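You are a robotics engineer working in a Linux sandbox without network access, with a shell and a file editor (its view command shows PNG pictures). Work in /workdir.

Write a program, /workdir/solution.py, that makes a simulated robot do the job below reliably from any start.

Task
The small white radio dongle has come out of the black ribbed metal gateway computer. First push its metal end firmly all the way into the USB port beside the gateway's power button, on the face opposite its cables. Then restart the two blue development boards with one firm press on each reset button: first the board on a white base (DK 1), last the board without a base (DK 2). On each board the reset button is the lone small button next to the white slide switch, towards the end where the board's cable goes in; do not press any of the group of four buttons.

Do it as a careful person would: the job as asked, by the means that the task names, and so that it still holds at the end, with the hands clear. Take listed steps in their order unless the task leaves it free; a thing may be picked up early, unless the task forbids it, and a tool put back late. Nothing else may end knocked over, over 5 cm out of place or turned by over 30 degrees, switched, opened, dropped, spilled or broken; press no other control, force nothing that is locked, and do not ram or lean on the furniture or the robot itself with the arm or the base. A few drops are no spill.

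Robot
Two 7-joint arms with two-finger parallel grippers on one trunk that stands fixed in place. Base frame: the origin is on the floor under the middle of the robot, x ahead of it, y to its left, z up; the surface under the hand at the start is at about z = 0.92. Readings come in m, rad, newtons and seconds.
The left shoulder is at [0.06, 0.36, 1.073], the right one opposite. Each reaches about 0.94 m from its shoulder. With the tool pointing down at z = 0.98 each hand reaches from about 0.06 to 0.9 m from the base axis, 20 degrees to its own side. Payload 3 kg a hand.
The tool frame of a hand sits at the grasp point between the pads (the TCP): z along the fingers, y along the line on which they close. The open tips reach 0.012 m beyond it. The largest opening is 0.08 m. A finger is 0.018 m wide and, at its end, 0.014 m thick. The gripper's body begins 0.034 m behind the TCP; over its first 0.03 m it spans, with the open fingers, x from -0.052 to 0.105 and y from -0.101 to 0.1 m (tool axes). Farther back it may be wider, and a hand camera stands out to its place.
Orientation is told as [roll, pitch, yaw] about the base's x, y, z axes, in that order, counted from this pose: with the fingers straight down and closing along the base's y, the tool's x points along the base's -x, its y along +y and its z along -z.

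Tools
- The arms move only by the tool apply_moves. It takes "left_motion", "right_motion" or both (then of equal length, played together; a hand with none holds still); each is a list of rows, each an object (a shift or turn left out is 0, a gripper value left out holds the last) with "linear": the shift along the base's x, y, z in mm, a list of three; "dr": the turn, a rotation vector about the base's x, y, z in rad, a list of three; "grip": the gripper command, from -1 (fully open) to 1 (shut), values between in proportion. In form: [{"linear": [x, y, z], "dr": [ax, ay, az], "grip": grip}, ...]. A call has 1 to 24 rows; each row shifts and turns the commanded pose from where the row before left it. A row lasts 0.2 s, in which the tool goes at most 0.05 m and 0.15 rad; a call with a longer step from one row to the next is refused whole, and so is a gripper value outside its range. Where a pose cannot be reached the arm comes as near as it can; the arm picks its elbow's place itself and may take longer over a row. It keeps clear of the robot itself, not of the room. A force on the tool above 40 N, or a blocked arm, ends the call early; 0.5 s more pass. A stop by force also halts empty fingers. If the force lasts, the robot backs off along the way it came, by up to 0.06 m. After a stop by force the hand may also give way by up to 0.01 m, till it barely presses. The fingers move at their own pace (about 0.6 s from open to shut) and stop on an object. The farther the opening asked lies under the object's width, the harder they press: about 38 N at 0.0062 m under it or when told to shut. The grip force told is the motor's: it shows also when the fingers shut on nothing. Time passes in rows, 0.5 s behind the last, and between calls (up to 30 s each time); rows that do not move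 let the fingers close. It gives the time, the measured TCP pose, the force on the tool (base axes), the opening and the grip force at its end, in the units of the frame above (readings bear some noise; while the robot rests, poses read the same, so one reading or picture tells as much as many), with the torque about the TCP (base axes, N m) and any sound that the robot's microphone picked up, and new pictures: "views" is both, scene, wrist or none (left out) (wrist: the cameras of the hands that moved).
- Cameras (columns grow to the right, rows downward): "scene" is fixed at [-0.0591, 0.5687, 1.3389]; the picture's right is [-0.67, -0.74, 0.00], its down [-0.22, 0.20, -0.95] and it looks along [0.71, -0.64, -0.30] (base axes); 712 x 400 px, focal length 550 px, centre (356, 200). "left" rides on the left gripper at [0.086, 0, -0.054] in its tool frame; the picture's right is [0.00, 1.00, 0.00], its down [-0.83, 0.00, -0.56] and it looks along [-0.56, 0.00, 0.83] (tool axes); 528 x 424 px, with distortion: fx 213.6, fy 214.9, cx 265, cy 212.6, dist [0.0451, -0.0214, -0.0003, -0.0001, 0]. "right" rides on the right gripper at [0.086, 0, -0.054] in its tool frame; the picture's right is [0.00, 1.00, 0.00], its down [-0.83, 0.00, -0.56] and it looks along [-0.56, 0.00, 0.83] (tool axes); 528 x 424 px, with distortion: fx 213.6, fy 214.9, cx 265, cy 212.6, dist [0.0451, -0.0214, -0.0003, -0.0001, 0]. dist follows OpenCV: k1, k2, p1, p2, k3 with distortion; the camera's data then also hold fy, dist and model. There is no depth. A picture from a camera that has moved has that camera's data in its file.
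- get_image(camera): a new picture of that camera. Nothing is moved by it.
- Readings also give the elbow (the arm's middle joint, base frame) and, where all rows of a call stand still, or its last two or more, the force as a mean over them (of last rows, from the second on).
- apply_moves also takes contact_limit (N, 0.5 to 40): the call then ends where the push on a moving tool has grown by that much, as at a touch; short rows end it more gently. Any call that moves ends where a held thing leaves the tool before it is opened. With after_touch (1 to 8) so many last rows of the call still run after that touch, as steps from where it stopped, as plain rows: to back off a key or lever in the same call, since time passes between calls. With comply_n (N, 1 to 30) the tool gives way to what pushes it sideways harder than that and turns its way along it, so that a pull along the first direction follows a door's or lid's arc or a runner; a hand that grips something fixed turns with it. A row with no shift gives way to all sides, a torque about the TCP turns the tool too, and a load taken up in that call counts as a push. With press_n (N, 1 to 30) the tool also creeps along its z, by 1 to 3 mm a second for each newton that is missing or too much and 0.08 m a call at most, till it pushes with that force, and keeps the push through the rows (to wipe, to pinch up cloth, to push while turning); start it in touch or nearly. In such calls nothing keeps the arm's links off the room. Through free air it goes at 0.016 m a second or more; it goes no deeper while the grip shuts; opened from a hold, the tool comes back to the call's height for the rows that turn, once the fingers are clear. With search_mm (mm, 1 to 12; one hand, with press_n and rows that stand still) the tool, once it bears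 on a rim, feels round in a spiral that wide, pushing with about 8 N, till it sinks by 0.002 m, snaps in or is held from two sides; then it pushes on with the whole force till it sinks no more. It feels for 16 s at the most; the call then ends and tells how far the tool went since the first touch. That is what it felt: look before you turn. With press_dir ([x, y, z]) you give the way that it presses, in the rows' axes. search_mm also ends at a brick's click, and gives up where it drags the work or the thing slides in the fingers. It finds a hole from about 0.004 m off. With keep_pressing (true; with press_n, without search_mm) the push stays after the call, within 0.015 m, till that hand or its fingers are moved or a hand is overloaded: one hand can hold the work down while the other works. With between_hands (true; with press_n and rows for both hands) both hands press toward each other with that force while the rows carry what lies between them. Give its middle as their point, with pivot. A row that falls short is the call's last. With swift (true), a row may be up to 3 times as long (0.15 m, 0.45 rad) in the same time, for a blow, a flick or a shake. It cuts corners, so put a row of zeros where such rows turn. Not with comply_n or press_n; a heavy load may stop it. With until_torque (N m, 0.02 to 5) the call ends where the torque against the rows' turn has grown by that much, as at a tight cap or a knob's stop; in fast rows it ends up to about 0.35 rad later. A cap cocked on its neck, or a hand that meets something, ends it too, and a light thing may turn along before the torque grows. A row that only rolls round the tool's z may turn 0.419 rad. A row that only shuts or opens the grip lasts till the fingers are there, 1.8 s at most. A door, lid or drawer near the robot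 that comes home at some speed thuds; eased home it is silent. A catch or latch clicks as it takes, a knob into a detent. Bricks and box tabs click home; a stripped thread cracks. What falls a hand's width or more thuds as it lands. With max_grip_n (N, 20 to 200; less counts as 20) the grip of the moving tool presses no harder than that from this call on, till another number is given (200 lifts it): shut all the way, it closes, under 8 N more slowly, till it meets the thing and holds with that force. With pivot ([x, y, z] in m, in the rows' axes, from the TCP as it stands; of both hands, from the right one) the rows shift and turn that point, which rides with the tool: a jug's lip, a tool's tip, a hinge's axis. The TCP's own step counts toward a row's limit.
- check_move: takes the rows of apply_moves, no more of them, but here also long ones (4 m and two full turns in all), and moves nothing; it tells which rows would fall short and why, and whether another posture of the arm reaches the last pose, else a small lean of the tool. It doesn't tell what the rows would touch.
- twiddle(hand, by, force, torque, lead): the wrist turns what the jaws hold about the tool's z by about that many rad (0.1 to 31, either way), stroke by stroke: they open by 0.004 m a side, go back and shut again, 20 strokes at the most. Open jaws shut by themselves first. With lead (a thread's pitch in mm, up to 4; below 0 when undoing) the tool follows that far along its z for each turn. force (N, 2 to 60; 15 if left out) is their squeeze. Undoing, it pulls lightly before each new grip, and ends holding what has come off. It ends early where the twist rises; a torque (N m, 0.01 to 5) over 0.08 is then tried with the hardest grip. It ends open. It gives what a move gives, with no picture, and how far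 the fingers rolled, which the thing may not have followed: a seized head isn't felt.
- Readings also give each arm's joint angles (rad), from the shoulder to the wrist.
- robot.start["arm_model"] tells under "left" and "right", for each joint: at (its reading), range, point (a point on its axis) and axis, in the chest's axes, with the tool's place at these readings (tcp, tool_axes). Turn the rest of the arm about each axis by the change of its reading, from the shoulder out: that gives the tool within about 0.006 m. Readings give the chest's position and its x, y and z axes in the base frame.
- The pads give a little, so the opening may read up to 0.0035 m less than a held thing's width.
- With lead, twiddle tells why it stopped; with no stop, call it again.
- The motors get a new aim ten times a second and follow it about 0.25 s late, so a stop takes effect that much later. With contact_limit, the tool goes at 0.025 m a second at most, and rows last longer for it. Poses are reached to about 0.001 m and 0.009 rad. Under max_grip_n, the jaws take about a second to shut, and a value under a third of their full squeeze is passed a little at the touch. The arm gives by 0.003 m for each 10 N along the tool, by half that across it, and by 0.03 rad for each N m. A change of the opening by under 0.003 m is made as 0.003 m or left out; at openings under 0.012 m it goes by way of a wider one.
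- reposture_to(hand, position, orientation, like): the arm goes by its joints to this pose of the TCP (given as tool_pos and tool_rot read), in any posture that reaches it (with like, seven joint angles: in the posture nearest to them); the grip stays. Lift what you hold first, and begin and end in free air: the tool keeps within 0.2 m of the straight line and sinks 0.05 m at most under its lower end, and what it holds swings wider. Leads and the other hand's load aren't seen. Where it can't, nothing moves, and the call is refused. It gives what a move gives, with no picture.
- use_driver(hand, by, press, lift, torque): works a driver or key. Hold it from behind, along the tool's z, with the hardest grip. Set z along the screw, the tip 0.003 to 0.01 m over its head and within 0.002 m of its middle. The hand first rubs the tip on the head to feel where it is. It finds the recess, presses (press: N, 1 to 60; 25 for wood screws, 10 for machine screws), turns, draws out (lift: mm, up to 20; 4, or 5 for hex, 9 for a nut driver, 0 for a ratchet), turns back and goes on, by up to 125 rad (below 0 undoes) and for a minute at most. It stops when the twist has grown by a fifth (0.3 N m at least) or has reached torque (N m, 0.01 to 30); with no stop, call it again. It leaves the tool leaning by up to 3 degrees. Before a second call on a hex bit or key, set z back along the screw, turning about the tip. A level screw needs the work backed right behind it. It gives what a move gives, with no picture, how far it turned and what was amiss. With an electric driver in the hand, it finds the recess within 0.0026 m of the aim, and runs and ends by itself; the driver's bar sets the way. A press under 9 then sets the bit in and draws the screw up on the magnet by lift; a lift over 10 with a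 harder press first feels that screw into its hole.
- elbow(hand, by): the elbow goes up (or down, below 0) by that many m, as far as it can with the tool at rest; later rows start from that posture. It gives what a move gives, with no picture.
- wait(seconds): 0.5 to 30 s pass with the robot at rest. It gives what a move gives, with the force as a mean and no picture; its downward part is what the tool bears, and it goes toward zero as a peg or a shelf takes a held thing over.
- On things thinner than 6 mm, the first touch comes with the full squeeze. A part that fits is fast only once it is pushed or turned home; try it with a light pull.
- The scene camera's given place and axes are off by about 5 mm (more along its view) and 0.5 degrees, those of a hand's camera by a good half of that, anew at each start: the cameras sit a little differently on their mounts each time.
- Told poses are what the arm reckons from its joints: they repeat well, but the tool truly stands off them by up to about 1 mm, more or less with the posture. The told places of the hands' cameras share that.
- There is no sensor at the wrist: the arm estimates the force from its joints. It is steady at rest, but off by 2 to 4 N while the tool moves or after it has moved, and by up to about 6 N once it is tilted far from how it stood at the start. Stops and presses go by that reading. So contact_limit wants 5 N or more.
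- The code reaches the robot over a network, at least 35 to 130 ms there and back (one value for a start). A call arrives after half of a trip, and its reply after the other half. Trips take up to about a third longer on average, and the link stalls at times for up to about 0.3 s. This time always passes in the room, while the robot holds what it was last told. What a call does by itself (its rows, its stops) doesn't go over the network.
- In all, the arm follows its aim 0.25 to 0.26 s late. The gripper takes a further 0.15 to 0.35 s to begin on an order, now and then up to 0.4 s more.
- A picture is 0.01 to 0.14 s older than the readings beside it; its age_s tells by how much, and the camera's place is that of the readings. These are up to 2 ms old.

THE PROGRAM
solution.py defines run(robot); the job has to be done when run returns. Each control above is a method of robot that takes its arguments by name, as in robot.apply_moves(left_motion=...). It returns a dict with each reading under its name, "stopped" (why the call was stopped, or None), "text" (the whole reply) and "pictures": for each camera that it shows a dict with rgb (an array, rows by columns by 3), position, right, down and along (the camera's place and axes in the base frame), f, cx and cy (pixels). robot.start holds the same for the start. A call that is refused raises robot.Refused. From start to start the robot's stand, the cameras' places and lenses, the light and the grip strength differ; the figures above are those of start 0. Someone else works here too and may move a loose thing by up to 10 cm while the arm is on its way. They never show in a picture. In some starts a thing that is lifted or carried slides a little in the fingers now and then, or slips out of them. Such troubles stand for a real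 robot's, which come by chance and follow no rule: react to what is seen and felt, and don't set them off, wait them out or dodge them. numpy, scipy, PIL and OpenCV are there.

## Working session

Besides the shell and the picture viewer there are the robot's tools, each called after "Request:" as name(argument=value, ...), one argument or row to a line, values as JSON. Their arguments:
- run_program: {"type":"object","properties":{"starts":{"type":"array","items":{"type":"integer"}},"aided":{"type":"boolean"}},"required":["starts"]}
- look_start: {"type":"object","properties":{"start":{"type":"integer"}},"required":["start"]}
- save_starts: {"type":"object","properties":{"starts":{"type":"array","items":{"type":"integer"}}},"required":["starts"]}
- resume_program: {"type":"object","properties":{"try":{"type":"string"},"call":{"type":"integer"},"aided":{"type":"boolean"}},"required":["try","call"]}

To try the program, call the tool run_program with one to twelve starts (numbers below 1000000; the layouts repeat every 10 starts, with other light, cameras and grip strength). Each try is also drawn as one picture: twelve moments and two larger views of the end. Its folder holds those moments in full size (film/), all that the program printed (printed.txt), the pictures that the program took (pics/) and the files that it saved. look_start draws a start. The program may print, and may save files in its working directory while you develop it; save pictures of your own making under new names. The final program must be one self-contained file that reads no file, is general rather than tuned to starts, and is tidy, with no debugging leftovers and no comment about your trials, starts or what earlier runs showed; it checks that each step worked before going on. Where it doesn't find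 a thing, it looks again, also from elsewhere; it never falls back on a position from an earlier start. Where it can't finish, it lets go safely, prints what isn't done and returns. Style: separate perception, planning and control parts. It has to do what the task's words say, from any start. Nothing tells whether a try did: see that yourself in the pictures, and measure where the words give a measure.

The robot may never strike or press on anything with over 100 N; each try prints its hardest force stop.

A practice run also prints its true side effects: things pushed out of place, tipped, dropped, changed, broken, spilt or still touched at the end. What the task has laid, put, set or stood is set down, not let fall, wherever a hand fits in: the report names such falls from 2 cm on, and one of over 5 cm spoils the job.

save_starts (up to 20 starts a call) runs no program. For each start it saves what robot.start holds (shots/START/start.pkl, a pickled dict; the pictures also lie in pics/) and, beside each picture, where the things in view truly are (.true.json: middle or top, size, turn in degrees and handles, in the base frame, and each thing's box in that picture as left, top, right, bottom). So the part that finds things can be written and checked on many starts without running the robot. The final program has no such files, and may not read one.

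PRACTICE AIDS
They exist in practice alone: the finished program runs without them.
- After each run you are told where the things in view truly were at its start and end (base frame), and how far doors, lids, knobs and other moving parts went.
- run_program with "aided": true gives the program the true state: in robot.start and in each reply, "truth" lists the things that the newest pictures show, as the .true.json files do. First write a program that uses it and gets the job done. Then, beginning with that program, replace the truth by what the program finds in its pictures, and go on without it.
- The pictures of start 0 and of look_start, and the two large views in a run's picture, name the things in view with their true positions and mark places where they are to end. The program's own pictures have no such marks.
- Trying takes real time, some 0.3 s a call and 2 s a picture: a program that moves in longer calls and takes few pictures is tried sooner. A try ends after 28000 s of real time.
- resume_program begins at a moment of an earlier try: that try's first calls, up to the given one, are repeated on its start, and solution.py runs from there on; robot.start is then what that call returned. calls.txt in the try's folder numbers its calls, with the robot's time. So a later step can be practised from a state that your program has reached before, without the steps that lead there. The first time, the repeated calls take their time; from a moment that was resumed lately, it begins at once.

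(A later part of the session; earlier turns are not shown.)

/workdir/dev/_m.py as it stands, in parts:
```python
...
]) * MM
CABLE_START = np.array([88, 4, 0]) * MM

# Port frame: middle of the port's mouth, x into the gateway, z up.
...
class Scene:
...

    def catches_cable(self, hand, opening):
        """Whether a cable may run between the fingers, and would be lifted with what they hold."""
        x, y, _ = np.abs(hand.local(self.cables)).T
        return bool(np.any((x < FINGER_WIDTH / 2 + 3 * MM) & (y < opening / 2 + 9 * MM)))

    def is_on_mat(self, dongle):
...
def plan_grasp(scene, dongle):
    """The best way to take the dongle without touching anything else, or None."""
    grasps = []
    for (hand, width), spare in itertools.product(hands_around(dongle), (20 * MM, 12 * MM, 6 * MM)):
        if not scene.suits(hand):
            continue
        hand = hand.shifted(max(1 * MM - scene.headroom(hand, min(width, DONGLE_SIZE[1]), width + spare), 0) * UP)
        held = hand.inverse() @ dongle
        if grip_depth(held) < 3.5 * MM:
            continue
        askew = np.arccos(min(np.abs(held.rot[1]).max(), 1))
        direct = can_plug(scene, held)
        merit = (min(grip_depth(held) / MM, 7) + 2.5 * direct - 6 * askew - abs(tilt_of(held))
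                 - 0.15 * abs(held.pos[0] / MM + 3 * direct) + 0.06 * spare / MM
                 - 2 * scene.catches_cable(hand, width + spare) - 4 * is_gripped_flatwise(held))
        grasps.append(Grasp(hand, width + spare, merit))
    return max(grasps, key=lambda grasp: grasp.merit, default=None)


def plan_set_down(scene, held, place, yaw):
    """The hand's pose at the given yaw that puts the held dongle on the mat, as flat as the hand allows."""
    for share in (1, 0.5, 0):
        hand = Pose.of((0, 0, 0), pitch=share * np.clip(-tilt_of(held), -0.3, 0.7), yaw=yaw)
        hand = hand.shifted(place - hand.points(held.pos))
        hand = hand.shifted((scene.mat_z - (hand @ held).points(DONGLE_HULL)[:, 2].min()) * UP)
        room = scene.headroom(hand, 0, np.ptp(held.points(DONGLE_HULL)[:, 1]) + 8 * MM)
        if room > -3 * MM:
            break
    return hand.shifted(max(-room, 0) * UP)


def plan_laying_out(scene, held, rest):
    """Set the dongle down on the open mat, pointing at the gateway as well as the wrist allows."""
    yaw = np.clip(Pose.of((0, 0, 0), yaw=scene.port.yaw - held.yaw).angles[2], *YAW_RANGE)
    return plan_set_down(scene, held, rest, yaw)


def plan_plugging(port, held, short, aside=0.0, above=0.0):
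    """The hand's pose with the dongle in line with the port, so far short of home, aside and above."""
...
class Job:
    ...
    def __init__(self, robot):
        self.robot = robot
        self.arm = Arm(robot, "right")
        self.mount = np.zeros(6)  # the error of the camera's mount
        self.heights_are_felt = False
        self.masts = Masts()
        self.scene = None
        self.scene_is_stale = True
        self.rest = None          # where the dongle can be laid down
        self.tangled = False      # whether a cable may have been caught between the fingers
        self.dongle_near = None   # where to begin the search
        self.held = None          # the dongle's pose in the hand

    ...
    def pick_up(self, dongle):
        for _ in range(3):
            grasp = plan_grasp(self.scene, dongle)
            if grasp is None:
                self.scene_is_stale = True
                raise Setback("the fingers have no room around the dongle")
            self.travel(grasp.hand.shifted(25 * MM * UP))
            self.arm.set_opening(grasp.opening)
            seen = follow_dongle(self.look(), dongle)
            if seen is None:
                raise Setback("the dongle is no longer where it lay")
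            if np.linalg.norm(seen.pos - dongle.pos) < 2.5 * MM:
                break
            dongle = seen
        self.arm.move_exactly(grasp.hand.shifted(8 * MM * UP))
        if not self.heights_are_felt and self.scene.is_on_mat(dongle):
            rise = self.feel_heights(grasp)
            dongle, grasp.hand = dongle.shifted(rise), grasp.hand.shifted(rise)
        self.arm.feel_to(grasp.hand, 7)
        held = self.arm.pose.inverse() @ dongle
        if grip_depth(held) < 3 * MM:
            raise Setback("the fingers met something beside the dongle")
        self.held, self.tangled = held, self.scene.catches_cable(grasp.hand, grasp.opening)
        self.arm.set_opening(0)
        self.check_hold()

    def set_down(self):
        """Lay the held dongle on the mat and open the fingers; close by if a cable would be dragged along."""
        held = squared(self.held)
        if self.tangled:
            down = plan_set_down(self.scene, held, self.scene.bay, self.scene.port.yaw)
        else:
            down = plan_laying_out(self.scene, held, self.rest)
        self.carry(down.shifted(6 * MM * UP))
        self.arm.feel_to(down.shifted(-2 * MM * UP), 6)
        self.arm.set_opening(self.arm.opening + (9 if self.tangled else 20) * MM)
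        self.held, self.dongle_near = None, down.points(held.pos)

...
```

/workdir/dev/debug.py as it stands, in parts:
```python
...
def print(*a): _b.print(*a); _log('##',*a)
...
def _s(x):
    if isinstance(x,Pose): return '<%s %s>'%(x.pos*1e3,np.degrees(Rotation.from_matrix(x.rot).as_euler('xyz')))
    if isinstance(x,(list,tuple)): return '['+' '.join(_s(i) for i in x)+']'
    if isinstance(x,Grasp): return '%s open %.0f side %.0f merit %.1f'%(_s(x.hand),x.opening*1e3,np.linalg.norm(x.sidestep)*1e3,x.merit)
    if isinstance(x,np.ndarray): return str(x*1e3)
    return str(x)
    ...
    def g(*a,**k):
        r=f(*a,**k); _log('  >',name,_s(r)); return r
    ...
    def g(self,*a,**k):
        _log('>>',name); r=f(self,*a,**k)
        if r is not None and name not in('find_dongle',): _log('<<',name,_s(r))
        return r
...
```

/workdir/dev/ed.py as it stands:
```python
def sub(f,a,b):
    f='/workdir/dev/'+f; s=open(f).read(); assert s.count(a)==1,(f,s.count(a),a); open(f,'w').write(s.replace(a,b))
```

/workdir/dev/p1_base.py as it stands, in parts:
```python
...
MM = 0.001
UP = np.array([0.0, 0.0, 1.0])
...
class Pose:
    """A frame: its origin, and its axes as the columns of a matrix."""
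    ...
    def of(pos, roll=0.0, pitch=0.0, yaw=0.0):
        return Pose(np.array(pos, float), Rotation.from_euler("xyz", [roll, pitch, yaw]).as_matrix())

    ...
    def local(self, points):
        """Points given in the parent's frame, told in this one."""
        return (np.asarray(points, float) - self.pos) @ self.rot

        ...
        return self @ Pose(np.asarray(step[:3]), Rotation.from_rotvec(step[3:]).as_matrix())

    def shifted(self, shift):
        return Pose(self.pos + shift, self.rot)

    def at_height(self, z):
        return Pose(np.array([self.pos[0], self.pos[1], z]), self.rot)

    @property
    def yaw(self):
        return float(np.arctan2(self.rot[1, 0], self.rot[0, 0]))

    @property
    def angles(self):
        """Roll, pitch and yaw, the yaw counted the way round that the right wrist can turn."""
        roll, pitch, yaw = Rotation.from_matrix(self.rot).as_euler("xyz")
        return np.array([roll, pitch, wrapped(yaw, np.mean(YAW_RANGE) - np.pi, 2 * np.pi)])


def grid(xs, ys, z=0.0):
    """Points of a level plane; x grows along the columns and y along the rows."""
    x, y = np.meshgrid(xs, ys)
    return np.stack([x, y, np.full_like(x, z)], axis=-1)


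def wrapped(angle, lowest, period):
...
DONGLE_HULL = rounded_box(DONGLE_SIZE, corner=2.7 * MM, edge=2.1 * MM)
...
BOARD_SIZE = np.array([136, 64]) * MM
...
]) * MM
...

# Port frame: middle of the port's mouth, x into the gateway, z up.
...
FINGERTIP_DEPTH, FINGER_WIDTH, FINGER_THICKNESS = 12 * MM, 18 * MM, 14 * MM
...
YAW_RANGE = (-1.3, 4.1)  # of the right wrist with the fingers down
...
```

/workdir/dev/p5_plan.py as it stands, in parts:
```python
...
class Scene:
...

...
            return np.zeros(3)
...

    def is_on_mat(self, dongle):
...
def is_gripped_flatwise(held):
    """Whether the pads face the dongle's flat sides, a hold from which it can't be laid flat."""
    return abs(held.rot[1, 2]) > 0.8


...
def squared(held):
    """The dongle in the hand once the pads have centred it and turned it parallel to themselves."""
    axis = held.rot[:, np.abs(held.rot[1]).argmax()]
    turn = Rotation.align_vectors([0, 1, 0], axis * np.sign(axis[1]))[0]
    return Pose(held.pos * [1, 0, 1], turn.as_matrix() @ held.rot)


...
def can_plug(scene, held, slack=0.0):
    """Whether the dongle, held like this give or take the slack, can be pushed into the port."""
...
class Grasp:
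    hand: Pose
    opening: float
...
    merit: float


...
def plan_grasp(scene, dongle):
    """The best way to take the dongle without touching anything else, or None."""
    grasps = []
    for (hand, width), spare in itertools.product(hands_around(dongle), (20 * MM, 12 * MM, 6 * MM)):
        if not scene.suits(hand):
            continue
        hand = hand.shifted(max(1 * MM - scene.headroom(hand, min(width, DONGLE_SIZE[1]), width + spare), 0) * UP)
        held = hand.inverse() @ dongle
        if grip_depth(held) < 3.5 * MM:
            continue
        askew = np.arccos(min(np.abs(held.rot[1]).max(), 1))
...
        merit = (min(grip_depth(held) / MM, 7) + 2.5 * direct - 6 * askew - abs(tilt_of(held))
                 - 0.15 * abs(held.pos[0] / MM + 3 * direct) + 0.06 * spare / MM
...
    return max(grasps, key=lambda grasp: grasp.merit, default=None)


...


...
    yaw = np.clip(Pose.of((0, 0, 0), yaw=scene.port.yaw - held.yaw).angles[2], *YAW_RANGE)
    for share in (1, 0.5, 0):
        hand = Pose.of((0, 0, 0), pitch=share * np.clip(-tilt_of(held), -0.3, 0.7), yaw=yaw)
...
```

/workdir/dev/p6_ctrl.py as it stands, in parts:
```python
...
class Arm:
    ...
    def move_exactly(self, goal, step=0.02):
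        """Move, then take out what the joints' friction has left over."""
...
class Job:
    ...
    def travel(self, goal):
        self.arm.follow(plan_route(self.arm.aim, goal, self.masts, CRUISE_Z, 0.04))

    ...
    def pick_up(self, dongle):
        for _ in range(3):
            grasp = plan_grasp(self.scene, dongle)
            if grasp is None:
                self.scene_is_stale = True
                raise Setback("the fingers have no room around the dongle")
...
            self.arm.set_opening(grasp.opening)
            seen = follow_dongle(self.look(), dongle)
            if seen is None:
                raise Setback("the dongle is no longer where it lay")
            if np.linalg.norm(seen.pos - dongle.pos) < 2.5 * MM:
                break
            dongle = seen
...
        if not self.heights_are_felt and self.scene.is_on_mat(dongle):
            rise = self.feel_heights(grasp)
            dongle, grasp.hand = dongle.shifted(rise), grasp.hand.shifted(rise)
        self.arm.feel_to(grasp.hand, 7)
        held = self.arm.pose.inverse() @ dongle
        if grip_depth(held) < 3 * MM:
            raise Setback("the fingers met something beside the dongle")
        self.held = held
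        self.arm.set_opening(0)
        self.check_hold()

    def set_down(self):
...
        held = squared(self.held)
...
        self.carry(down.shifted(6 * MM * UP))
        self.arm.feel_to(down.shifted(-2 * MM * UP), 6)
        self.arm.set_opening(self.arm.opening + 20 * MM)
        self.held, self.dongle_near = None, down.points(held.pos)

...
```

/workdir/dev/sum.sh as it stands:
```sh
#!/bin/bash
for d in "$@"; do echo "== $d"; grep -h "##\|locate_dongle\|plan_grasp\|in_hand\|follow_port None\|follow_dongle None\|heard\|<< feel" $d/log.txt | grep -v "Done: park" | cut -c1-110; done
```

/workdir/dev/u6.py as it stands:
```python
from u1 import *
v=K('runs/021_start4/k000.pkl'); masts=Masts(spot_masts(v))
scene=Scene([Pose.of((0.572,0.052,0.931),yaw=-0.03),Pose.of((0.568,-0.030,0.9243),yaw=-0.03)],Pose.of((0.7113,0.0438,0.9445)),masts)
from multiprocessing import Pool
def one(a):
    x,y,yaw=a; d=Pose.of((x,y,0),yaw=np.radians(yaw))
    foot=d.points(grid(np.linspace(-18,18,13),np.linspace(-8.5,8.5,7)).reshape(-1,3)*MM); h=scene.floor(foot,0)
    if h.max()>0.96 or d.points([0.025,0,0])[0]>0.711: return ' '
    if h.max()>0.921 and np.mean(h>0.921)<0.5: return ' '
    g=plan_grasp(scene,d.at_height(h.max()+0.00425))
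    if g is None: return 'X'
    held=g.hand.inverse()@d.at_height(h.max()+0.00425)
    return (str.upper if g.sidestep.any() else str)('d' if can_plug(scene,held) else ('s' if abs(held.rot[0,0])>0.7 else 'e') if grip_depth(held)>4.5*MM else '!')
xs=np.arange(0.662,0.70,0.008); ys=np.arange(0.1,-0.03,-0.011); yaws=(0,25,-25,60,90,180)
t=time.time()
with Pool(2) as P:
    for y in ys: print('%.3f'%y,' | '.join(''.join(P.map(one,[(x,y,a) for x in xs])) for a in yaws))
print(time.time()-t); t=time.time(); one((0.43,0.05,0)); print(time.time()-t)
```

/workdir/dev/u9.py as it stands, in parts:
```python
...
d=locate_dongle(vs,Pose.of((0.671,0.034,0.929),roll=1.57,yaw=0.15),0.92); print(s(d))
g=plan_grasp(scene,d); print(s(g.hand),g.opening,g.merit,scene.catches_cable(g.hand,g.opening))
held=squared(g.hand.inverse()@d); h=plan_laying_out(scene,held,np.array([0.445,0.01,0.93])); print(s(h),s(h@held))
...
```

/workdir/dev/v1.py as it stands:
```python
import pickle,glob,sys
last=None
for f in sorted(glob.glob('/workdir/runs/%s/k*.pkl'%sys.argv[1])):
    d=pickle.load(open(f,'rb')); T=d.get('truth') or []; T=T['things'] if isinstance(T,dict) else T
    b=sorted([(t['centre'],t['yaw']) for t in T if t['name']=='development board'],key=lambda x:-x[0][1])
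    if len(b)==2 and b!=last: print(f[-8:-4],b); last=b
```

View /workdir/v1.png

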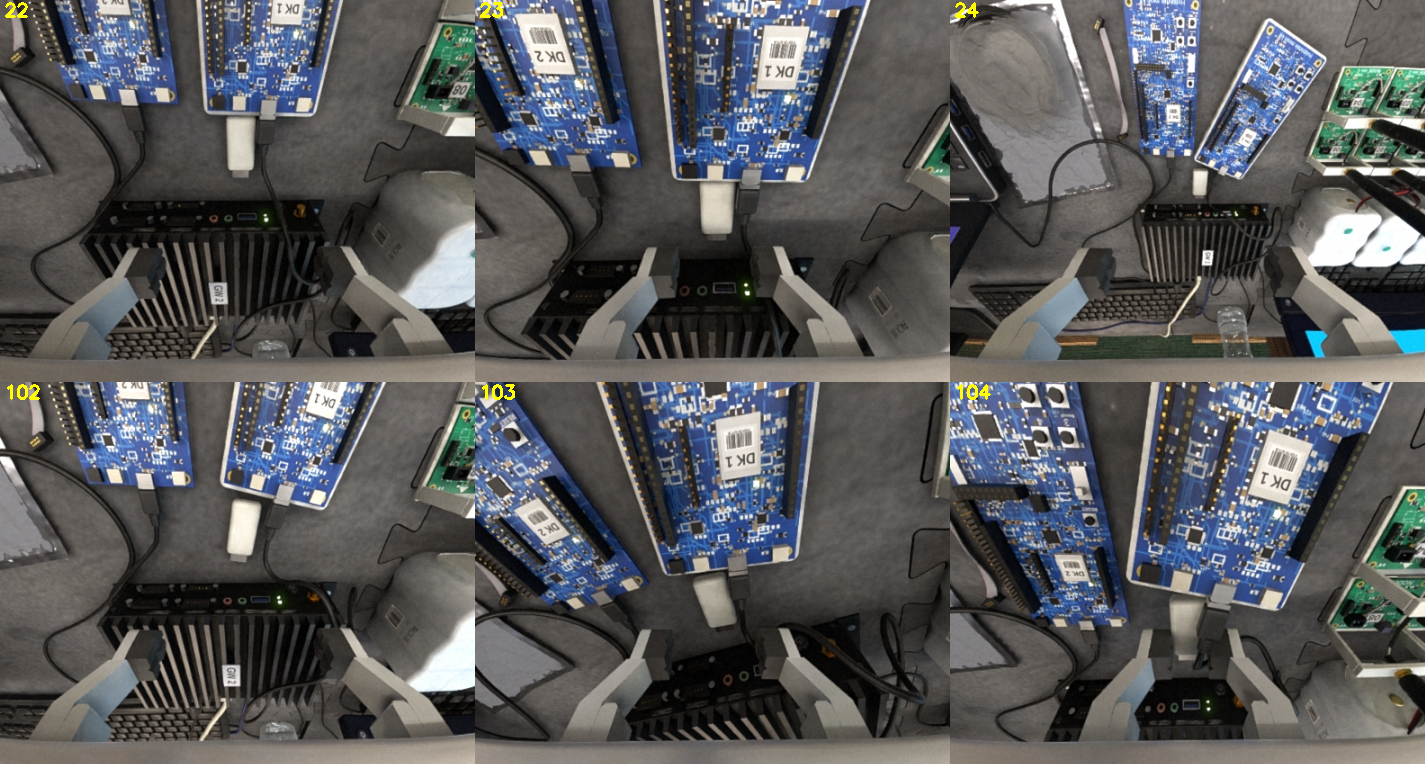

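```bash
cd /workdir/dev; python - <<'E'
from ed import sub
sub('p5_plan.py','''    @property
    def bay(self):
        """The free place before the gateway, between the two cables."""
        ends = np.mean([board.points([BOARD_SIZE[0] / 2, CABLE_START[1], 0]) for board in self.boards], axis=0)
        return self.port.points(self.port.local(ends) * [0.5, 1, 0])

    @cached_property
    def cables(self):
        """Points where the cables may run: on from the plugs, straight or bending away from each other."""
        points = []
        for board, other in itertools.permutations(self.boards):
            outward = -np.sign(board.local(other.pos)[1])
            for run, bend in itertools.product(np.arange(0, 60, 3) * MM, (0, 0.2, 0.4)):
                points.append(board.points(CABLE_START + [run, outward * bend * run, 0]))
        return np.array(points)

''','')
sub('p5_plan.py','''    def catches_cable(self, hand, opening):
        """Whether a cable may run between the fingers, and would be lifted with what they hold."""
        x, y, _ = np.abs(hand.local(self.cables)).T
        return bool(np.any((x < FINGER_WIDTH / 2 + 3 * MM) & (y < opening / 2 + 9 * MM)))
''','''    def cable_sidestep(self, hand, opening):
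        """The shift that takes the open fingers clear of DK 1's cable, which hangs in the air before the port."""
        x, y, _ = hand.local(self.boards[0].points(CABLE_COURSE)).T
        reach = opening / 2 + FINGER_THICKNESS + 6 * MM
        y = y[(np.abs(x) < FINGER_WIDTH / 2 + 3 * MM) & (np.abs(y) < reach)]
        if len(y) == 0:
            return np.zeros(3)
        side = np.sign(y.mean())
        return (np.min(side * y) - reach) * side * hand.rot[:, 1]
''')
sub('p1_base.py','''CABLE_START = np.array([88, 4, 0]) * MM
''','''CABLE_COURSE = np.array([(88 + run, 4 + bend * run, 0) for run in range(0, 60, 3) for bend in (0, 0.15, 0.3)]) * MM
''')
sub('p5_plan.py','''    opening: float
    merit: float
''','''    opening: float
    sidestep: np.ndarray  # where to come down first, so that a finger moves the cable aside and doesn't catch it
    merit: float
''')
sub('p5_plan.py','''        direct = can_plug(scene, held)
''','''        direct, sidestep = can_plug(scene, held), scene.cable_sidestep(hand, width + spare)
''')
sub('p5_plan.py','''                 - 2 * scene.catches_cable(hand, width + spare) - 4 * is_gripped_flatwise(held))
        grasps.append(Grasp(hand, width + spare, merit))''','''                 - 0.13 * np.linalg.norm(sidestep) / MM - 4 * is_gripped_flatwise(held))
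        grasps.append(Grasp(hand, width + spare, sidestep, merit))''')
sub('p5_plan.py','''def plan_set_down(scene, held, place, yaw):
    """The hand's pose at the given yaw that puts the held dongle on the mat, as flat as the hand allows."""
''','''def plan_hover(hand, dongle):
    """The hand raised until its fingertips pass just over the dongle."""
    top = hand.local(dongle.points(DONGLE_HULL))[:, 2].max()
    return hand.shifted((top + FINGERTIP_DEPTH + 1.5 * MM) * UP)


def plan_set_down(scene, held, place):
    """The hand's pose that lays the dongle on the mat, as flat and as much in line with the port as it can."""
    yaw = np.clip(Pose.of((0, 0, 0), yaw=scene.port.yaw - held.yaw).angles[2], *YAW_RANGE)
''')
sub('p5_plan.py','''def plan_laying_out(scene, held, rest):
    """Set the dongle down on the open mat, pointing at the gateway as well as the wrist allows."""
    yaw = np.clip(Pose.of((0, 0, 0), yaw=scene.port.yaw - held.yaw).angles[2], *YAW_RANGE)
    return plan_set_down(scene, held, rest, yaw)


''','')
sub('p6_ctrl.py','''        self.tangled = False      # whether a cable may have been caught between the fingers
''','')
sub('p6_ctrl.py','''            self.travel(grasp.hand.shifted(25 * MM * UP))
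''','''            self.travel(grasp.hand.shifted(grasp.sidestep + 25 * MM * UP))
''')
sub('p6_ctrl.py','''        self.arm.move_exactly(grasp.hand.shifted(8 * MM * UP))
''','''        hover = plan_hover(grasp.hand, dongle)
        if grasp.sidestep.any():
            self.arm.move_exactly(hover.shifted(grasp.sidestep))
        self.arm.move_exactly(hover, 6 * MM)
''')
sub('p6_ctrl.py','''        self.held, self.tangled = held, self.scene.catches_cable(grasp.hand, grasp.opening)
''','''        self.held = held
''')
sub('p6_ctrl.py','''        """Lay the held dongle on the mat and open the fingers; close by if a cable would be dragged along."""
        held = squared(self.held)
        if self.tangled:
            down = plan_set_down(self.scene, held, self.scene.bay, self.scene.port.yaw)
        else:
            down = plan_laying_out(self.scene, held, self.rest)
''','''        """Lay the held dongle on the open mat and open the fingers."""
        held = squared(self.held)
        down = plan_set_down(self.scene, held, self.rest)
''')
sub('p6_ctrl.py','(9 if self.tangled else 20) * MM','20 * MM')
sub('debug.py',"'%s open %.0f merit %.1f'%(_s(x.hand),x.opening*1e3,x.merit)","'%s open %.0f side %.0f merit %.1f'%(_s(x.hand),x.opening*1e3,np.linalg.norm(x.sidestep)*1e3,x.merit)")
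sub('u6.py','scene.catches_cable(g.hand,g.opening)','g.sidestep.any()')
E
cd ..; echo 'SEED=2; COUNT=6; SHORT=(0.012,0.05); YAWSD=0.15' > dev/cfg.py; dev/mk.sh debug cfg drops
```

```text
1440 solution.py
```

Request:
run_program(
  starts=[30,19],
  aided=true,
)

```text
start 30: the program ran to its end; ended at 421 s after 303 calls; force stops 0; side effects: none; picture: runs/027_start30/film.png
truly, at the start (base frame, m): radio dongle middle [0.431, 0.05, 0.924], turned -90.0 degrees; antenna middle [0.593, 0.27, 1.052], turned -90.0 degrees; antenna middle [0.593, 0.321, 1.052], turned -90.0 degrees; antenna middle [0.592, 0.218, 1.053], turned -90.0 degrees; antenna middle [0.643, 0.269, 1.052], turned -90.0 degrees; antenna middle [0.644, 0.321, 1.053], turned -90.0 degrees; antenna middle [0.643, 0.218, 1.052], turned -90.0 degrees; antenna middle [0.592, 0.167, 1.052], turned -90.0 degrees; antenna middle [0.642, 0.166, 1.053], turned -90.0 degrees; pack 02 battery plug middle [0.572, 0.428, 1.032], turned -179.0 degrees; battery lead middle [0.564, 0.418, 0.997]; sensor node middle [0.573, 0.269, 0.94], turned -90.0 degrees; battery lead middle [0.673, 0.213, 0.964]; battery lead middle [0.679, 0.26, 0.958]; pack 08 battery plug middle [0.669, 0.254, 0.954], turned 172.0 degrees; battery lead middle [0.671, 0.341, 0.96]
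truly, at the end (base frame, m): radio dongle middle [0.648, 0.021, 0.928], turned 98.0 degrees; pack 02 battery plug middle [0.572, 0.428, 1.032], turned -179.0 degrees; ribbon cable connector middle [0.518, -0.084, 0.923], turned -35.0 degrees; antenna middle [0.592, 0.167, 1.052], turned -90.0 degrees; development board middle [0.568, -0.03, 0.926], turned -92.0 degrees; ribbon cable middle [0.566, -0.078, 0.922]; battery lead middle [0.564, 0.418, 0.997]; pack 01 battery plug middle [0.554, 0.5, 0.99], turned -174.0 degrees; antenna middle [0.593, 0.321, 1.052], turned -90.0 degrees; development board middle [0.576, 0.057, 0.929], turned -83.0 degrees; ribbon cable connector middle [0.614, -0.082, 0.923], turned -65.0 degrees; antistatic bag middle [0.607, -0.172, 0.929], turned -90.0 degrees; antenna middle [0.642, 0.166, 1.053], turned -90.0 degrees; antenna middle [0.593, 0.27, 1.052], turned -90.0 degrees; antenna middle [0.592, 0.218, 1.053], turned -90.0 degrees; battery lead middle [0.554, 0.472, 0.956]
truly, parts that move: laptop escape key slides from 0 (shut) to 2 (open) mm: -0 at the start, -0 to -0 on the way, -0 at the end; left board reset button slides from 0 (shut) to 1 (open) mm: -0 at the start, -0 to -0 on the way, -0 at the end; right board reset button slides from 0 (shut) to 1 (open) mm: -0 at the start, -0 to -0 on the way, -0 at the end; right board switch slides from 0 (shut) to 5 (open) mm: 5 at the start, 5 to 5 on the way, 5 at the end; right board third button slides from 0 (shut) to 1 (open) mm: -0 at the start, -0 to -0 on the way, -0 at the end; right board fourth button slides from 0 (shut) to 1 (open) mm: -0 at the start, -0 to -0 on the way, -0 at the end; left board switch slides from 0 (shut) to 5 (open) mm: 5 at the start, 5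 to 5 on the way, 5 at the end; right board send button slides from 0 (shut) to 1 (open) mm: -0 at the start, -0 to -0 on the way, -0 at the end
0 ok 60; 1 ok 115; 2 ok 33; 3 ok 114; 4 ok 33; 5 ok 35;

start 19: the program ran to its end; ended at 436 s after 321 calls; force stops 0; side effects: none; picture: runs/027_start19/film.png
truly, at the start (base frame, m): radio dongle middle [0.331, -0.05, 0.924], turned -90.0 degrees; antenna middle [0.543, 0.118, 1.052], turned -90.0 degrees; antenna middle [0.542, 0.066, 1.053], turned -90.0 degrees; antenna middle [0.543, 0.169, 1.052], turned -90.0 degrees; antenna middle [0.492, 0.118, 1.053], turned -90.0 degrees; antenna middle [0.492, 0.067, 1.052], turned -90.0 degrees; antenna middle [0.493, 0.17, 1.052], turned -90.0 degrees; antenna middle [0.544, 0.221, 1.053], turned -90.0 degrees; laptop lid middle [0.636, -0.525, 1.07], turned to 113.5 degrees (shut 0.0, open 135.0); antenna middle [0.493, 0.221, 1.052], turned -90.0 degrees; battery lead middle [0.573, 0.113, 0.964]; laptop escape key middle [0.536, -0.355, 0.948], slid to -0.0 (shut 0.0, open 0.002); battery lead middle [0.579, 0.16, 0.958]; pack 08 battery plug middle [0.569, 0.155, 0.954], turned 172.0 degrees; laptop network plug middle [0.601, -0.366, 0.936], turned 91.0 degrees; laptop refresh key middle [0.536, -0.445, 0.948], slid to -0.0 (shut 0.0, open 0.002)
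truly, at the end (base frame, m): radio dongle middle [0.545, -0.065, 0.924], turned -83.0 degrees; antenna middle [0.492, 0.067, 1.052], turned -90.0 degrees; antenna middle [0.542, 0.066, 1.053], turned -90.0 degrees; antenna middle [0.492, 0.118, 1.053], turned -90.0 degrees; antenna middle [0.543, 0.118, 1.052], turned -90.0 degrees; development board middle [0.45, -0.042, 0.929], turned -93.0 degrees; antenna middle [0.493, 0.17, 1.052], turned -90.0 degrees; pack 02 battery plug middle [0.472, 0.328, 1.032], turned -179.0 degrees; board plug middle [0.533, -0.042, 0.932], turned 87.0 degrees; antenna middle [0.543, 0.169, 1.052], turned -90.0 degrees; development board middle [0.468, -0.13, 0.926], turned -91.0 degrees; pack 01 battery plug middle [0.454, 0.4, 0.99], turned -174.0 degrees; sensor node middle [0.472, 0.067, 0.94], turned -90.0 degrees; sensor node middle [0.523, 0.066, 0.94], turned -90.0 degrees; ribbon cable connector middle [0.418, -0.184, 0.923], turned -35.0 degrees; ribbon cable middle [0.466, -0.178, 0.922]
truly, parts that move: laptop lid turns from 0 (shut) to 135 (open) degrees: 113.5 at the start, 113.5 to 113.5 on the way, 113.5 at the end; laptop escape key slides from 0 (shut) to 2 (open) mm: -0 at the start, -0 to -0 on the way, -0 at the end; laptop refresh key slides from 0 (shut) to 2 (open) mm: -0 at the start, -0 to -0 on the way, -0 at the end; laptop space key slides from 0 (shut) to 2 (open) mm: -0 at the start, -0 to -0 on the way, -0 at the end; left board reset button slides from 0 (shut) to 1 (open) mm: -0 at the start, -0 to -0 on the way, -0 at the end; right board reset button slides from 0 (shut) to 1 (open) mm: -0 at the start, -0 to -0 on the way, -0 at the end; right board switch slides from 0 (shut) to 5 (open)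 mm: 5 at the start, 5 to 5 on the way, 5 at the end; right board third button slides from 0 (shut) to 1 (open) mm: -0 at the start, -0 to -0 on the way, -0 at the end
0 ok 63; 1 ok 65; 2 ok 65; 3 ok 34; 4 ok 108; 5 ok 69;
```

```bash
cd /workdir; for r in 027_start30 027_start19; do dev/sum.sh runs/$r; python dev/v1.py $r | cut -c1-50; done
```

```text
== runs/027_start30
  > locate_dongle <[431.2  49.4 925. ] [ 0.  -0.1  0.3]>
  > plan_grasp <[434.2  49.4 934. ] [ 0.  -0.1  0.3]> open 39 side 0 merit 10.7
<< feel_heights [0.  0.  0.1]
  > locate_in_hand <[-5.3 -0.6 -7.4] [-0.3  0.7  0.5]>
## DROP 0 17
  > locate_dongle <[672.4  33.9 930.4] [  89.4   -0.3 -174.4]>
  > plan_grasp <[677.   34.4 940.6] [0.  0.3 5.6]> open 15 side 9 merit 1.4
## Setback: regrasp.
  > locate_dongle <[446.   10.1 930.1] [ -89.4    0.2 -179.7]>
  > plan_grasp <[446.    7.4 938.7] [  0.  -17.2  90.3]> open 70 side 0 merit 6.9
## Setback: regrasp.
## Setback: the right arm was stopped in row 11 (right hand): the held thing left the tool; the commanded pose
  > locate_dongle <[448.2   2.2 925.1] [ 0.  -0.  29.2]>
  > plan_grasp <[450.8   3.7 934.1] [-0.  -0.  29.2]> open 39 side 0 merit 10.7
  > locate_in_hand <[-3.4 -0.5 -8. ] [-0.   0.2  0.5]>
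## DROP 1 26
  > locate_dongle <[666.3  32.3 925.1] [ 0.   0.  -4.1]>
  > plan_grasp <[670.8  32.  934.1] [  0.    0.  -18.4]> open 30 side 16 merit 6.1
  > locate_in_hand <[-3.4 -0.6 -9.5] [-0.  -0.7  0.4]>
## DROP 2 38
  > locate_dongle <[651.3  19.2 931.2] [40.   0.4 27.5]>
  > plan_grasp None
## Setback: the fingers have no room around the dongle.
## Setback: the right arm fell short of its goal.
## Setback: the right arm fell short of its goal.
  > locate_dongle <[651.1  19.  931.2] [39.7  0.5 27.4]>
  > plan_grasp <[649.7  21.7 948.5] [  0.    0.  -62.6]> open 56 side 0 merit 2.9
## Setback: regrasp.
  > locate_dongle <[445.5  12.6 925. ] [-0.  -0.  16.2]>
  > plan_grasp <[448.4  13.5 934. ] [-0.  -0.  16.2]> open 39 side 0 merit 10.7
  > locate_in_hand <[-4.  -0.6 -9. ] [-0.  -0.3  0.5]>
## DROP 3 13
  > locate_dongle <[680.   32.2 925. ] [-0.   0.1  1.1]>
  > plan_grasp <[683.   32.2 934. ] [0.  0.1 1.1]> open 25 side 1 merit 9.7
  > locate_in_hand <[-4.  -0.7 -7.4] [-0.   0.6  0.4]>
## DROP 4 27
  > locate_dongle <[666.3  41.2 925. ] [-0.   0.1 -8. ]>
  > plan_grasp <[670.8  40.6 933.9] [ -0.    0.1 -22.3]> open 30 side 16 merit 6.1
  > locate_in_hand <[-1.8 -0.5 -7.5] [0.1 0.9 0.2]>
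## DROP 5 40
k000 [([0.572, 0.052, 0.929], -92.0), ([0.568, -0.
k018 [([0.572, 0.052, 0.929], -91.0), ([0.568, -0.
k024 [([0.57, 0.053, 0.929], -94.0), ([0.568, -0.0
k044 [([0.574, 0.054, 0.929], -87.0), ([0.568, -0.
k066 [([0.573, 0.054, 0.929], -87.0), ([0.568, -0.
k088 [([0.576, 0.057, 0.929], -83.0), ([0.568, -0.
== runs/027_start19
  > locate_dongle <[331.6 -51.2 924.9] [-0.   0.1 -0.1]>
  > plan_grasp <[334.6 -51.2 933.9] [ 0.   0.1 -0.1]> open 39 side 0 merit 10.7
<< feel_heights [-0.  -0.  -0.7]
  > locate_in_hand <[-3.9 -0.4 -7.9] [-0.2  0.8  0.1]>
## DROP 0 39
  > locate_dongle <[553.9 -66.  931.7] [ -3.3  23.4 -10.1]>
  > plan_grasp <[540.6 -63.7 947.8] [  0.    0.  -10.1]> open 39 side 0 merit 5.1
## Setback: regrasp.
  > locate_dongle <[347.6 -87.8 924.3] [-0.   0.  -2.1]>
  > plan_grasp <[350.6 -87.9 933.3] [ 0.   0.  -2.1]> open 39 side 0 merit 10.7
  > locate_in_hand <[-4.1 -0.6 -8.1] [-0.   0.8  0.1]>
## DROP 1 46
  > locate_dongle <[544.4 -65.6 934.1] [ -0.6  33.6 -26.2]>
  > plan_grasp <[536.3 -61.6 951.1] [  0.    0.  -26.2]> open 39 side 0 merit 6.2
## Setback: regrasp.
  > locate_dongle <[346.4 -87.4 924.3] [ 0.   0.  -0.5]>
  > plan_grasp <[349.4 -87.4 933.3] [-0.   0.  -0.5]> open 39 side 0 merit 10.7
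  > locate_in_hand <[-3.6 -0.7 -8.1] [0.1 0.8 0.1]>
## DROP 2 18
  > locate_dongle <[574.  -68.8 924.3] [-0.1  0.1  2.6]>
  > plan_grasp <[577.  -68.6 933.3] [-0.   0.1  2.6]> open 25 side 14 merit 8.1
  > locate_in_hand <[-3.  -1.  -7.6] [-0.   0.6  0.1]>
## DROP 3 48
  > locate_dongle <[543.9 -73.4 924.3] [0.  0.1 8.7]>
  > plan_grasp None
## Setback: the fingers have no room around the dongle.
  > locate_dongle <[544.3 -73.4 923.5] [ 0.  -0.   8.7]>
  > plan_grasp <[559.1 -71.1 932.5] [ 0.  -0.   8.7]> open 25 side 10 merit 3.7
## Setback: regrasp.
  > locate_dongle <[346.4 -87.3 923.5] [-0.  -0.  -1.5]>
  > plan_grasp <[349.4 -87.4 932.5] [-0.  -0.  -1.5]> open 39 side 0 merit 10.7
  > locate_in_hand <[-3.1 -0.5 -7.2] [0.1 0.4 0. ]>
## DROP 4 49
  > locate_dongle <[542.3 -75.2 923.5] [  0.    0.  -15.5]>
  > plan_grasp <[553.9 -78.4 932.5] [ 0.   0.  -1.2]> open 30 side 4 merit 3.6
## Setback: regrasp.
  > locate_dongle <[342.9 -86.8 923.5] [ 0.  -0.  -0.8]>
  > plan_grasp <[345.9 -86.9 932.5] [-0.  -0.  -0.8]> open 39 side 0 merit 10.7
  > locate_in_hand <[-3.7 -0.7 -6.9] [ 0.   0.8 -0.1]>
## DROP 5 47
k000 [([0.472, -0.048, 0.929], -91.0), ([0.468, -0
k018 [([0.472, -0.047, 0.929], -91.0), ([0.468, -0
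k024 [([0.469, -0.048, 0.929], -92.0), ([0.468, -0
k032 [([0.469, -0.047, 0.929], -92.0), ([0.468, -0
k038 [([0.45, -0.045, 0.929], -96.0), ([0.468, -0.
k046 [([0.451, -0.043, 0.929], -94.0), ([0.468, -0
k074 [([0.45, -0.042, 0.929], -93.0), ([0.468, -0.
```

```bash
cd /workdir; grep -n -B7 -A2 "fell short" runs/027_start30/log.txt | cut -c1-130; grep -n -B7 -A2 "left the tool" runs/027_start30/log.txt | cut -c1-130; grep -n -B3 "fell short" runs/025_start30/log.txt | cut -c1-130
```

```text
225-  pic k050 ([0.651, 0.02, 0.93], 207.0, 90)
226-  > locate_dongle <[651.3  19.2 931.2] [40.   0.4 27.5]>
227->> pick_up
228-  > plan_grasp None
229-## Setback: the fingers have no room around the dongle.
230-239.9 [686.   18.5 998.6] [0. 0. 0.] F[ 0.5  0.5 -0.3] w79.6 g0  
231-241.7 [ 685.    17.8 1190.4] [ 0. -0.  0.] F[-0.1  0.2  0. ] w79.6 g0  
232:## Setback: the right arm fell short of its goal.
233-242.4 [ 685.3   17.1 1189.9] [ 0. -0.  0.] F[-0.5 -0.1 -0.1] w79.6 g0  
234-243.2 [ 684.7   17.  1193.9] [ 0. -0.  0.] F[-0.3  0.4  0.3] w79.6 g0  
235:## Setback: the right arm fell short of its goal.
236-244.0 [ 684.5   17.3 1193.5] [ 0. -0.  0.] F[-0.1  0.1  0.3] w79.6 g0  
237-247.3 [ 419.6  -40.1 1199.6] [0. 0. 0.] F[-0.2  0.9  0.2] w79.6 g0  
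126-133.5 [444.    6.9 952.6] [ -0. -17.  91.] F[ 0.2 -0.8  0.9] w70.0 g0  
127-134.4 [446.2   7.3 952.8] [ -0. -17.  91.] F[ 0.2 -1.   0.3] w70.0 g0  
128-136.6 [445.9   7.3 939.2] [ -0. -17.  91.] F[0.  0.2 1.3] w70.0 g0  
129-137.8 [445.9   7.3 939.2] [ -0. -17.  91.] F[0.  0.3 1.2] w37.2 g40  
130-## Setback: regrasp.
131->> set_down
132-  > plan_set_down <[447.3   5.8 935.8] [  0.   40.1 -74.5]>
133:145.6 [446.5   7.2 960. ] [  0.  40. -74.] F[ 0.5 -1.5  1.9] w0.0 g28  the held thing left the tool; the 
134:## Setback: the right arm was stopped in row 11 (right hand): the held thing left the tool; the commanded pose is now the meas
135-146.8 [446.5   7.2 993.8] [  0.  40. -74.] F[ 0.3 -0.4  1.6] w0.0 g28  
136->> find_dongle
201-222.5 [ 418.4   86.4 1085.7] [ 0.  0. -1.] F[-0.9 -0.4  0.8] w80.1 g0  
202-  pic k070 ([0.671, 0.034, 0.929], 9.0, 90)
203-223.9 [ 508.8   65.4 1064.3] [-0.  0. -1.] F[-0.6 -0.4  0.1] w80.1 g0  
204:## Setback: the right arm fell short of its goal.
--
250-280.6 [728.8  71.  998.8] [  0.  -0. -29.] F[-0.4 -0.5  0.7] w80.1 g0  
251-  pic k089 ([0.671, 0.034, 0.929], 9.0, 90)
252-281.5 [728.8  70.9 999. ] [  0.  -0. -29.] F[-0.4 -0.5  0.7] w80.1 g0  
253:## Setback: the right arm fell short of its goal.
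--
357-405.2 [351.2 155.5 996.2] [-0. -0. 74.] F[-0.5  0.1  0.2] w80.1 g0  
358-  pic k131 ([0.671, 0.034, 0.929], 9.0, 90)
359-409.3 [360.6 134.9 996.3] [  0.  -0. -29.] F[-0.4  0.5 -0.5] w80.1 g0  
360:## Setback: the right arm fell short of its goal.
```

```bash
cd /workdir; ls runs/025_start30 | grep -v pkl; grep -n " 22[0-9]\.\| 28[01]\." runs/025_start30/calls.txt | cut -c1-300 | head; grep -n " 24[0-3]\." runs/027_start30/calls.txt | cut -c1-300 | head -5; sed -n 1,60p dev/kin.py
```

```text
calls.txt
film
film.png
log.txt
pics
printed.txt
solution.py
158:158 222.5 s apply_moves
159:159 222.5 s get_image
160:160 223.9 s apply_moves
161:161 224.7 s apply_moves
162:162 226.3 s apply_moves
163:163 226.3 s get_image
164:164 227.7 s apply_moves
165:165 227.8 s get_image
198:198 280.6 s apply_moves
199:199 280.7 s get_image
169:169 241.7 s apply_moves
170:170 242.4 s apply_moves
171:171 243.2 s apply_moves
import numpy as np, pickle
from scipy.spatial.transform import Rotation as Rot
from scipy.optimize import least_squares
S=pickle.load(open('shots/0/start.pkl','rb')); CH=np.array([0,0,1.073])
R0=np.diag([-1.,1.,-1.])
def fk(h,q):
    m=S['arm_model'][h]; R=np.eye(3); t=np.zeros(3); P=[];A=[]
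    for i in range(7):
        p=np.array(m['point'][i]); a=np.array(m['axis'][i]); a=a/np.linalg.norm(a)
        P.append(R@p+t+CH);A.append(R@a)
        Ri=Rot.from_rotvec(a*(q[i]-m['at'][i])).as_matrix()
        t=R@(p-Ri@p)+t; R=R@Ri
    return np.array(P),np.array(A),R@np.array(m['tcp'])+t+CH,R@np.array(m['tool_axes']).T
def spheres(h,q):
    P,A,p,R=fk(h,q); w=P[4]; f=A[4]*np.sign(A[4]@(w-P[3])); l=A[5]; s=[]
    for d in np.linspace(0.2,0.38,5): s.append((w-f*d,0.055))
    for d in np.linspace(0.03,0.18,6): s.append((w-f*d+l*0.08,0.035))
    for d in (0,0.04,0.08): s.append((w+l*d,0.046))
    for d in np.linspace(0.1,0.22,5): s.append((p-R[:,2]*d,0.046))
    s.append(((w+P[6]-R[:,2]*0.107)/2,0.046))
    for y in np.linspace(-0.075,0.075,7):
        for z in (0.06,0.08): s.append((p+R@[0,y,-z],0.027))
    s.append((p+R@[0.088,0,-0.056],0.02)); s.append((p+R@[-0.035,0,-0.065],0.02))
    return np.array([a for a,_ in s]),np.array([b for _,b in s])
def room(C,r,o):
    d=9
    for x in (0.592,0.643):
        for y in (0.166,0.218,0.27,0.321):
            n=np.c_[np.full(len(C),x+o[0]),np.full(len(C),y+o[1]),np.clip(C[:,2],0.96,1.14)]
            d=min(d,(np.linalg.norm(C-n,axis=1)-r-0.006).min())
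    for s in np.linspace(0,1,8):
        n=np.c_[np.full(len(C),0.682+0.105*s+o[0]),np.minimum(C[:,1],-0.235+o[1]),np.full(len(C),0.951+0.24*s)]
        d=min(d,(np.linalg.norm(C-n,axis=1)-r-0.006).min())
    return min(d,(C[:,2]-r-0.94).min())
if __name__=='__main__':
  from scipy.optimize import minimize
  rng=np.random.default_rng(0)
  for name,o in (('far',np.array([0,0,0])),('near',np.array([-.1,-.1,0]))):
    for ins,hold in (('right','left'),('left','right')):
        def parts(x):
            qi,qh=x[:7],x[7:14]
            Ci,ri=spheres(ins,qi);Ch,rh=spheres(hold,qh)
            return np.array([room(Ci,ri,o),room(Ch,rh,o),(np.linalg.norm(Ci[:,None]-Ch[None],axis=2)-ri[:,None]-rh[None]).min()])
        def eq(x):
            _,_,p,R=fk(ins,x[:7]); _,_,ph,Rh=fk(hold,x[7:14]); tip=ph+Rh[:,2]*0.012
            return np.r_[p-o-[0.695,0.044,0.953],R[0,1],R[2,1],tip[2]-0.967]
        def ineq(x):
            _,_,p,R=fk(ins,x[:7]); _,_,ph,Rh=fk(hold,x[7:14]); tip=ph+Rh[:,2]*0.012-o
            return np.r_[parts(x)-x[14],tip[0]-0.725,0.82-tip[0],tip[1]+0.055,0.09-tip[1],-Rh[2,2]-0.6,-R[2,2]-0.8]
        best=(-9,)
        for k in range(8):
            x0=np.r_[np.array(S['arm_model'][ins]['at'])+[.3,.6,.2,-.6,0,0,.5]+rng.normal(0,.2,7),np.array(S['arm_model'][hold]['at'])+[.3,.8,.1,-.9,0,0,0]+rng.normal(0,[.2]*6+[1.],7),-0.05]
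            b=[tuple(r) for r in S['arm_model'][ins]['range']+S['arm_model'][hold]['range']]; b[3]=(0.5,3);b[10]=(0.5,3)
            r=minimize(lambda x:-x[14],x0,method='SLSQP',bounds=b+[(-1,1)],constraints=[{'type':'eq','fun':eq},{'type':'ineq','fun':ineq}],options={'maxiter':60})
            if np.abs(eq(r.x)).max()<2e-3 and ineq(r.x)[3:].min()>-2e-3 and parts(r.x).min()>best[0]: best=(parts(r.x).min(),r.x)
        print(name,'inserting',ins,'best clearance mm',round(best[0]*1000,1))
        if len(best)>1:
            x=best[1]
            for h,q in ((ins,x[:7]),(hold,x[7:14])):
                P,A,p,R=fk(h,q); print('   ',h,p.round(3),Rot.from_matrix(R@R0.T).as_euler('xyz').round(2),'elbow',P[3].round(2),q.round(2))
```

```bash
cd /workdir; cat > solution.py <<'E'
def run(robot):
    print(robot.start['text'][:1500])
    m=robot.start.get('arm_model')
    if m: print(m['right']['range'])
E
```

```text
(no output)
```

Request:
resume_program(
  try="025_start30",
  call=160,
)

```text
start 30: the program ran to its end; ended at 224 s after 0 calls; force stops 0; side effects: none; picture: runs/028_start30/film.png
truly, at the start (base frame, m): radio dongle middle [0.431, 0.05, 0.924], turned -90.0 degrees; antenna middle [0.593, 0.27, 1.052], turned -90.0 degrees; antenna middle [0.593, 0.321, 1.052], turned -90.0 degrees; antenna middle [0.592, 0.218, 1.053], turned -90.0 degrees; antenna middle [0.643, 0.269, 1.052], turned -90.0 degrees; antenna middle [0.644, 0.321, 1.053], turned -90.0 degrees; antenna middle [0.643, 0.218, 1.052], turned -90.0 degrees; antenna middle [0.592, 0.167, 1.052], turned -90.0 degrees; antenna middle [0.642, 0.166, 1.053], turned -90.0 degrees; pack 02 battery plug middle [0.572, 0.428, 1.032], turned -179.0 degrees;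 battery lead middle [0.564, 0.418, 0.997]; sensor node middle [0.573, 0.269, 0.94], turned -90.0 degrees; battery lead middle [0.673, 0.213, 0.964]; battery lead middle [0.679, 0.26, 0.958]; pack 08 battery plug middle [0.669, 0.254, 0.954], turned 172.0 degrees; battery lead middle [0.671, 0.341, 0.96]
truly, at the end (base frame, m): radio dongle middle [0.671, 0.034, 0.929], turned -81.0 degrees; gateway front port middle [0.712, 0.044, 0.944], turned -90.0 degrees; antenna middle [0.592, 0.167, 1.052], turned -90.0 degrees; development board middle [0.572, 0.052, 0.929], turned -92.0 degrees; antenna middle [0.642, 0.166, 1.053], turned -90.0 degrees; antenna middle [0.592, 0.218, 1.053], turned -90.0 degrees; development board middle [0.568, -0.03, 0.926], turned -92.0 degrees; sensor node middle [0.572, 0.166, 0.94], turned -90.0 degrees; board plug middle [0.654, 0.054, 0.932], turned 88.0 degrees; antenna middle [0.643, 0.218, 1.052], turned -90.0 degrees; ribbon cable connector middle [0.518, -0.084, 0.923], turned -35.0 degrees; sensor node middle [0.623, 0.166, 0.94], turned -90.0 degrees; ribbon cable middle [0.566, -0.078, 0.922]; sensor node middle [0.573, 0.218, 0.94], turned -90.0 degrees; board plug middle [0.648, -0.028, 0.925], turned 88.0 degrees; antenna middle [0.593, 0.27, 1.052], turned -90.0 degrees
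truly, parts that move: laptop escape key slides from 0 (shut) to 2 (open) mm: -0 at the start, -0 to -0 on the way, -0 at the end; laptop space key slides from 0 (shut) to 2 (open) mm: -0 at the start, -0 to -0 on the way, -0 at the end; laptop refresh key slides from 0 (shut) to 2 (open) mm: -0 at the start, -0 to -0 on the way, -0 at the end
time_s: 223.9
left_tool_pos: [0.42, 0.4497, 1.2802]
left_tool_rot: [0.0, 0.0, -0.002]
left_ft_force: [-1.8, -0.1, -2.0]
left_ft_torque: [0.05, -0.14, 0.06]
left_gripper_width: 0.0801
left_grip_force: 0.1
left_joint angles: [-0.033, -0.564, -0.145, 2.073, -0.079, 1.625, -0.162]
left_elbow: [-0.0401, 0.3687, 1.384]
right_tool_pos: [0.5089, 0.0655, 1.0644]
right_tool_rot: [-0.002, 0.001, -0.023]
right_ft_force: [-0.6, -0.4, 0.1]
right_ft_torque: [0.09, 0.13, 0.19]
right_gripper_width: 0.0801
right_grip_force: 0.2
right_joint angles: [0.522, 0.225, 0.258, 1.799, -0.063, 1.126, 0.822]
right_elbow: [0.178, -0.2678, 1.3631]
right joints allow a turn about the tool's z of: [1.222, -4.538]
chest position: [0.0, 0.0001, 1.073]
chest axes: [[1.0, 0.0, 0.0], [0.0, 1.0, 0.0], [0.0, 0.0, 1.0]]
[[-2.86234, 2.86234], [-1.72788, 1.72788], [-2.86234, 2.86234], [0.10472, 3.03687], [-2.86234, 2.86234], [-0.57596, 3.12414], [-3.64774, 2.07694]]
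```

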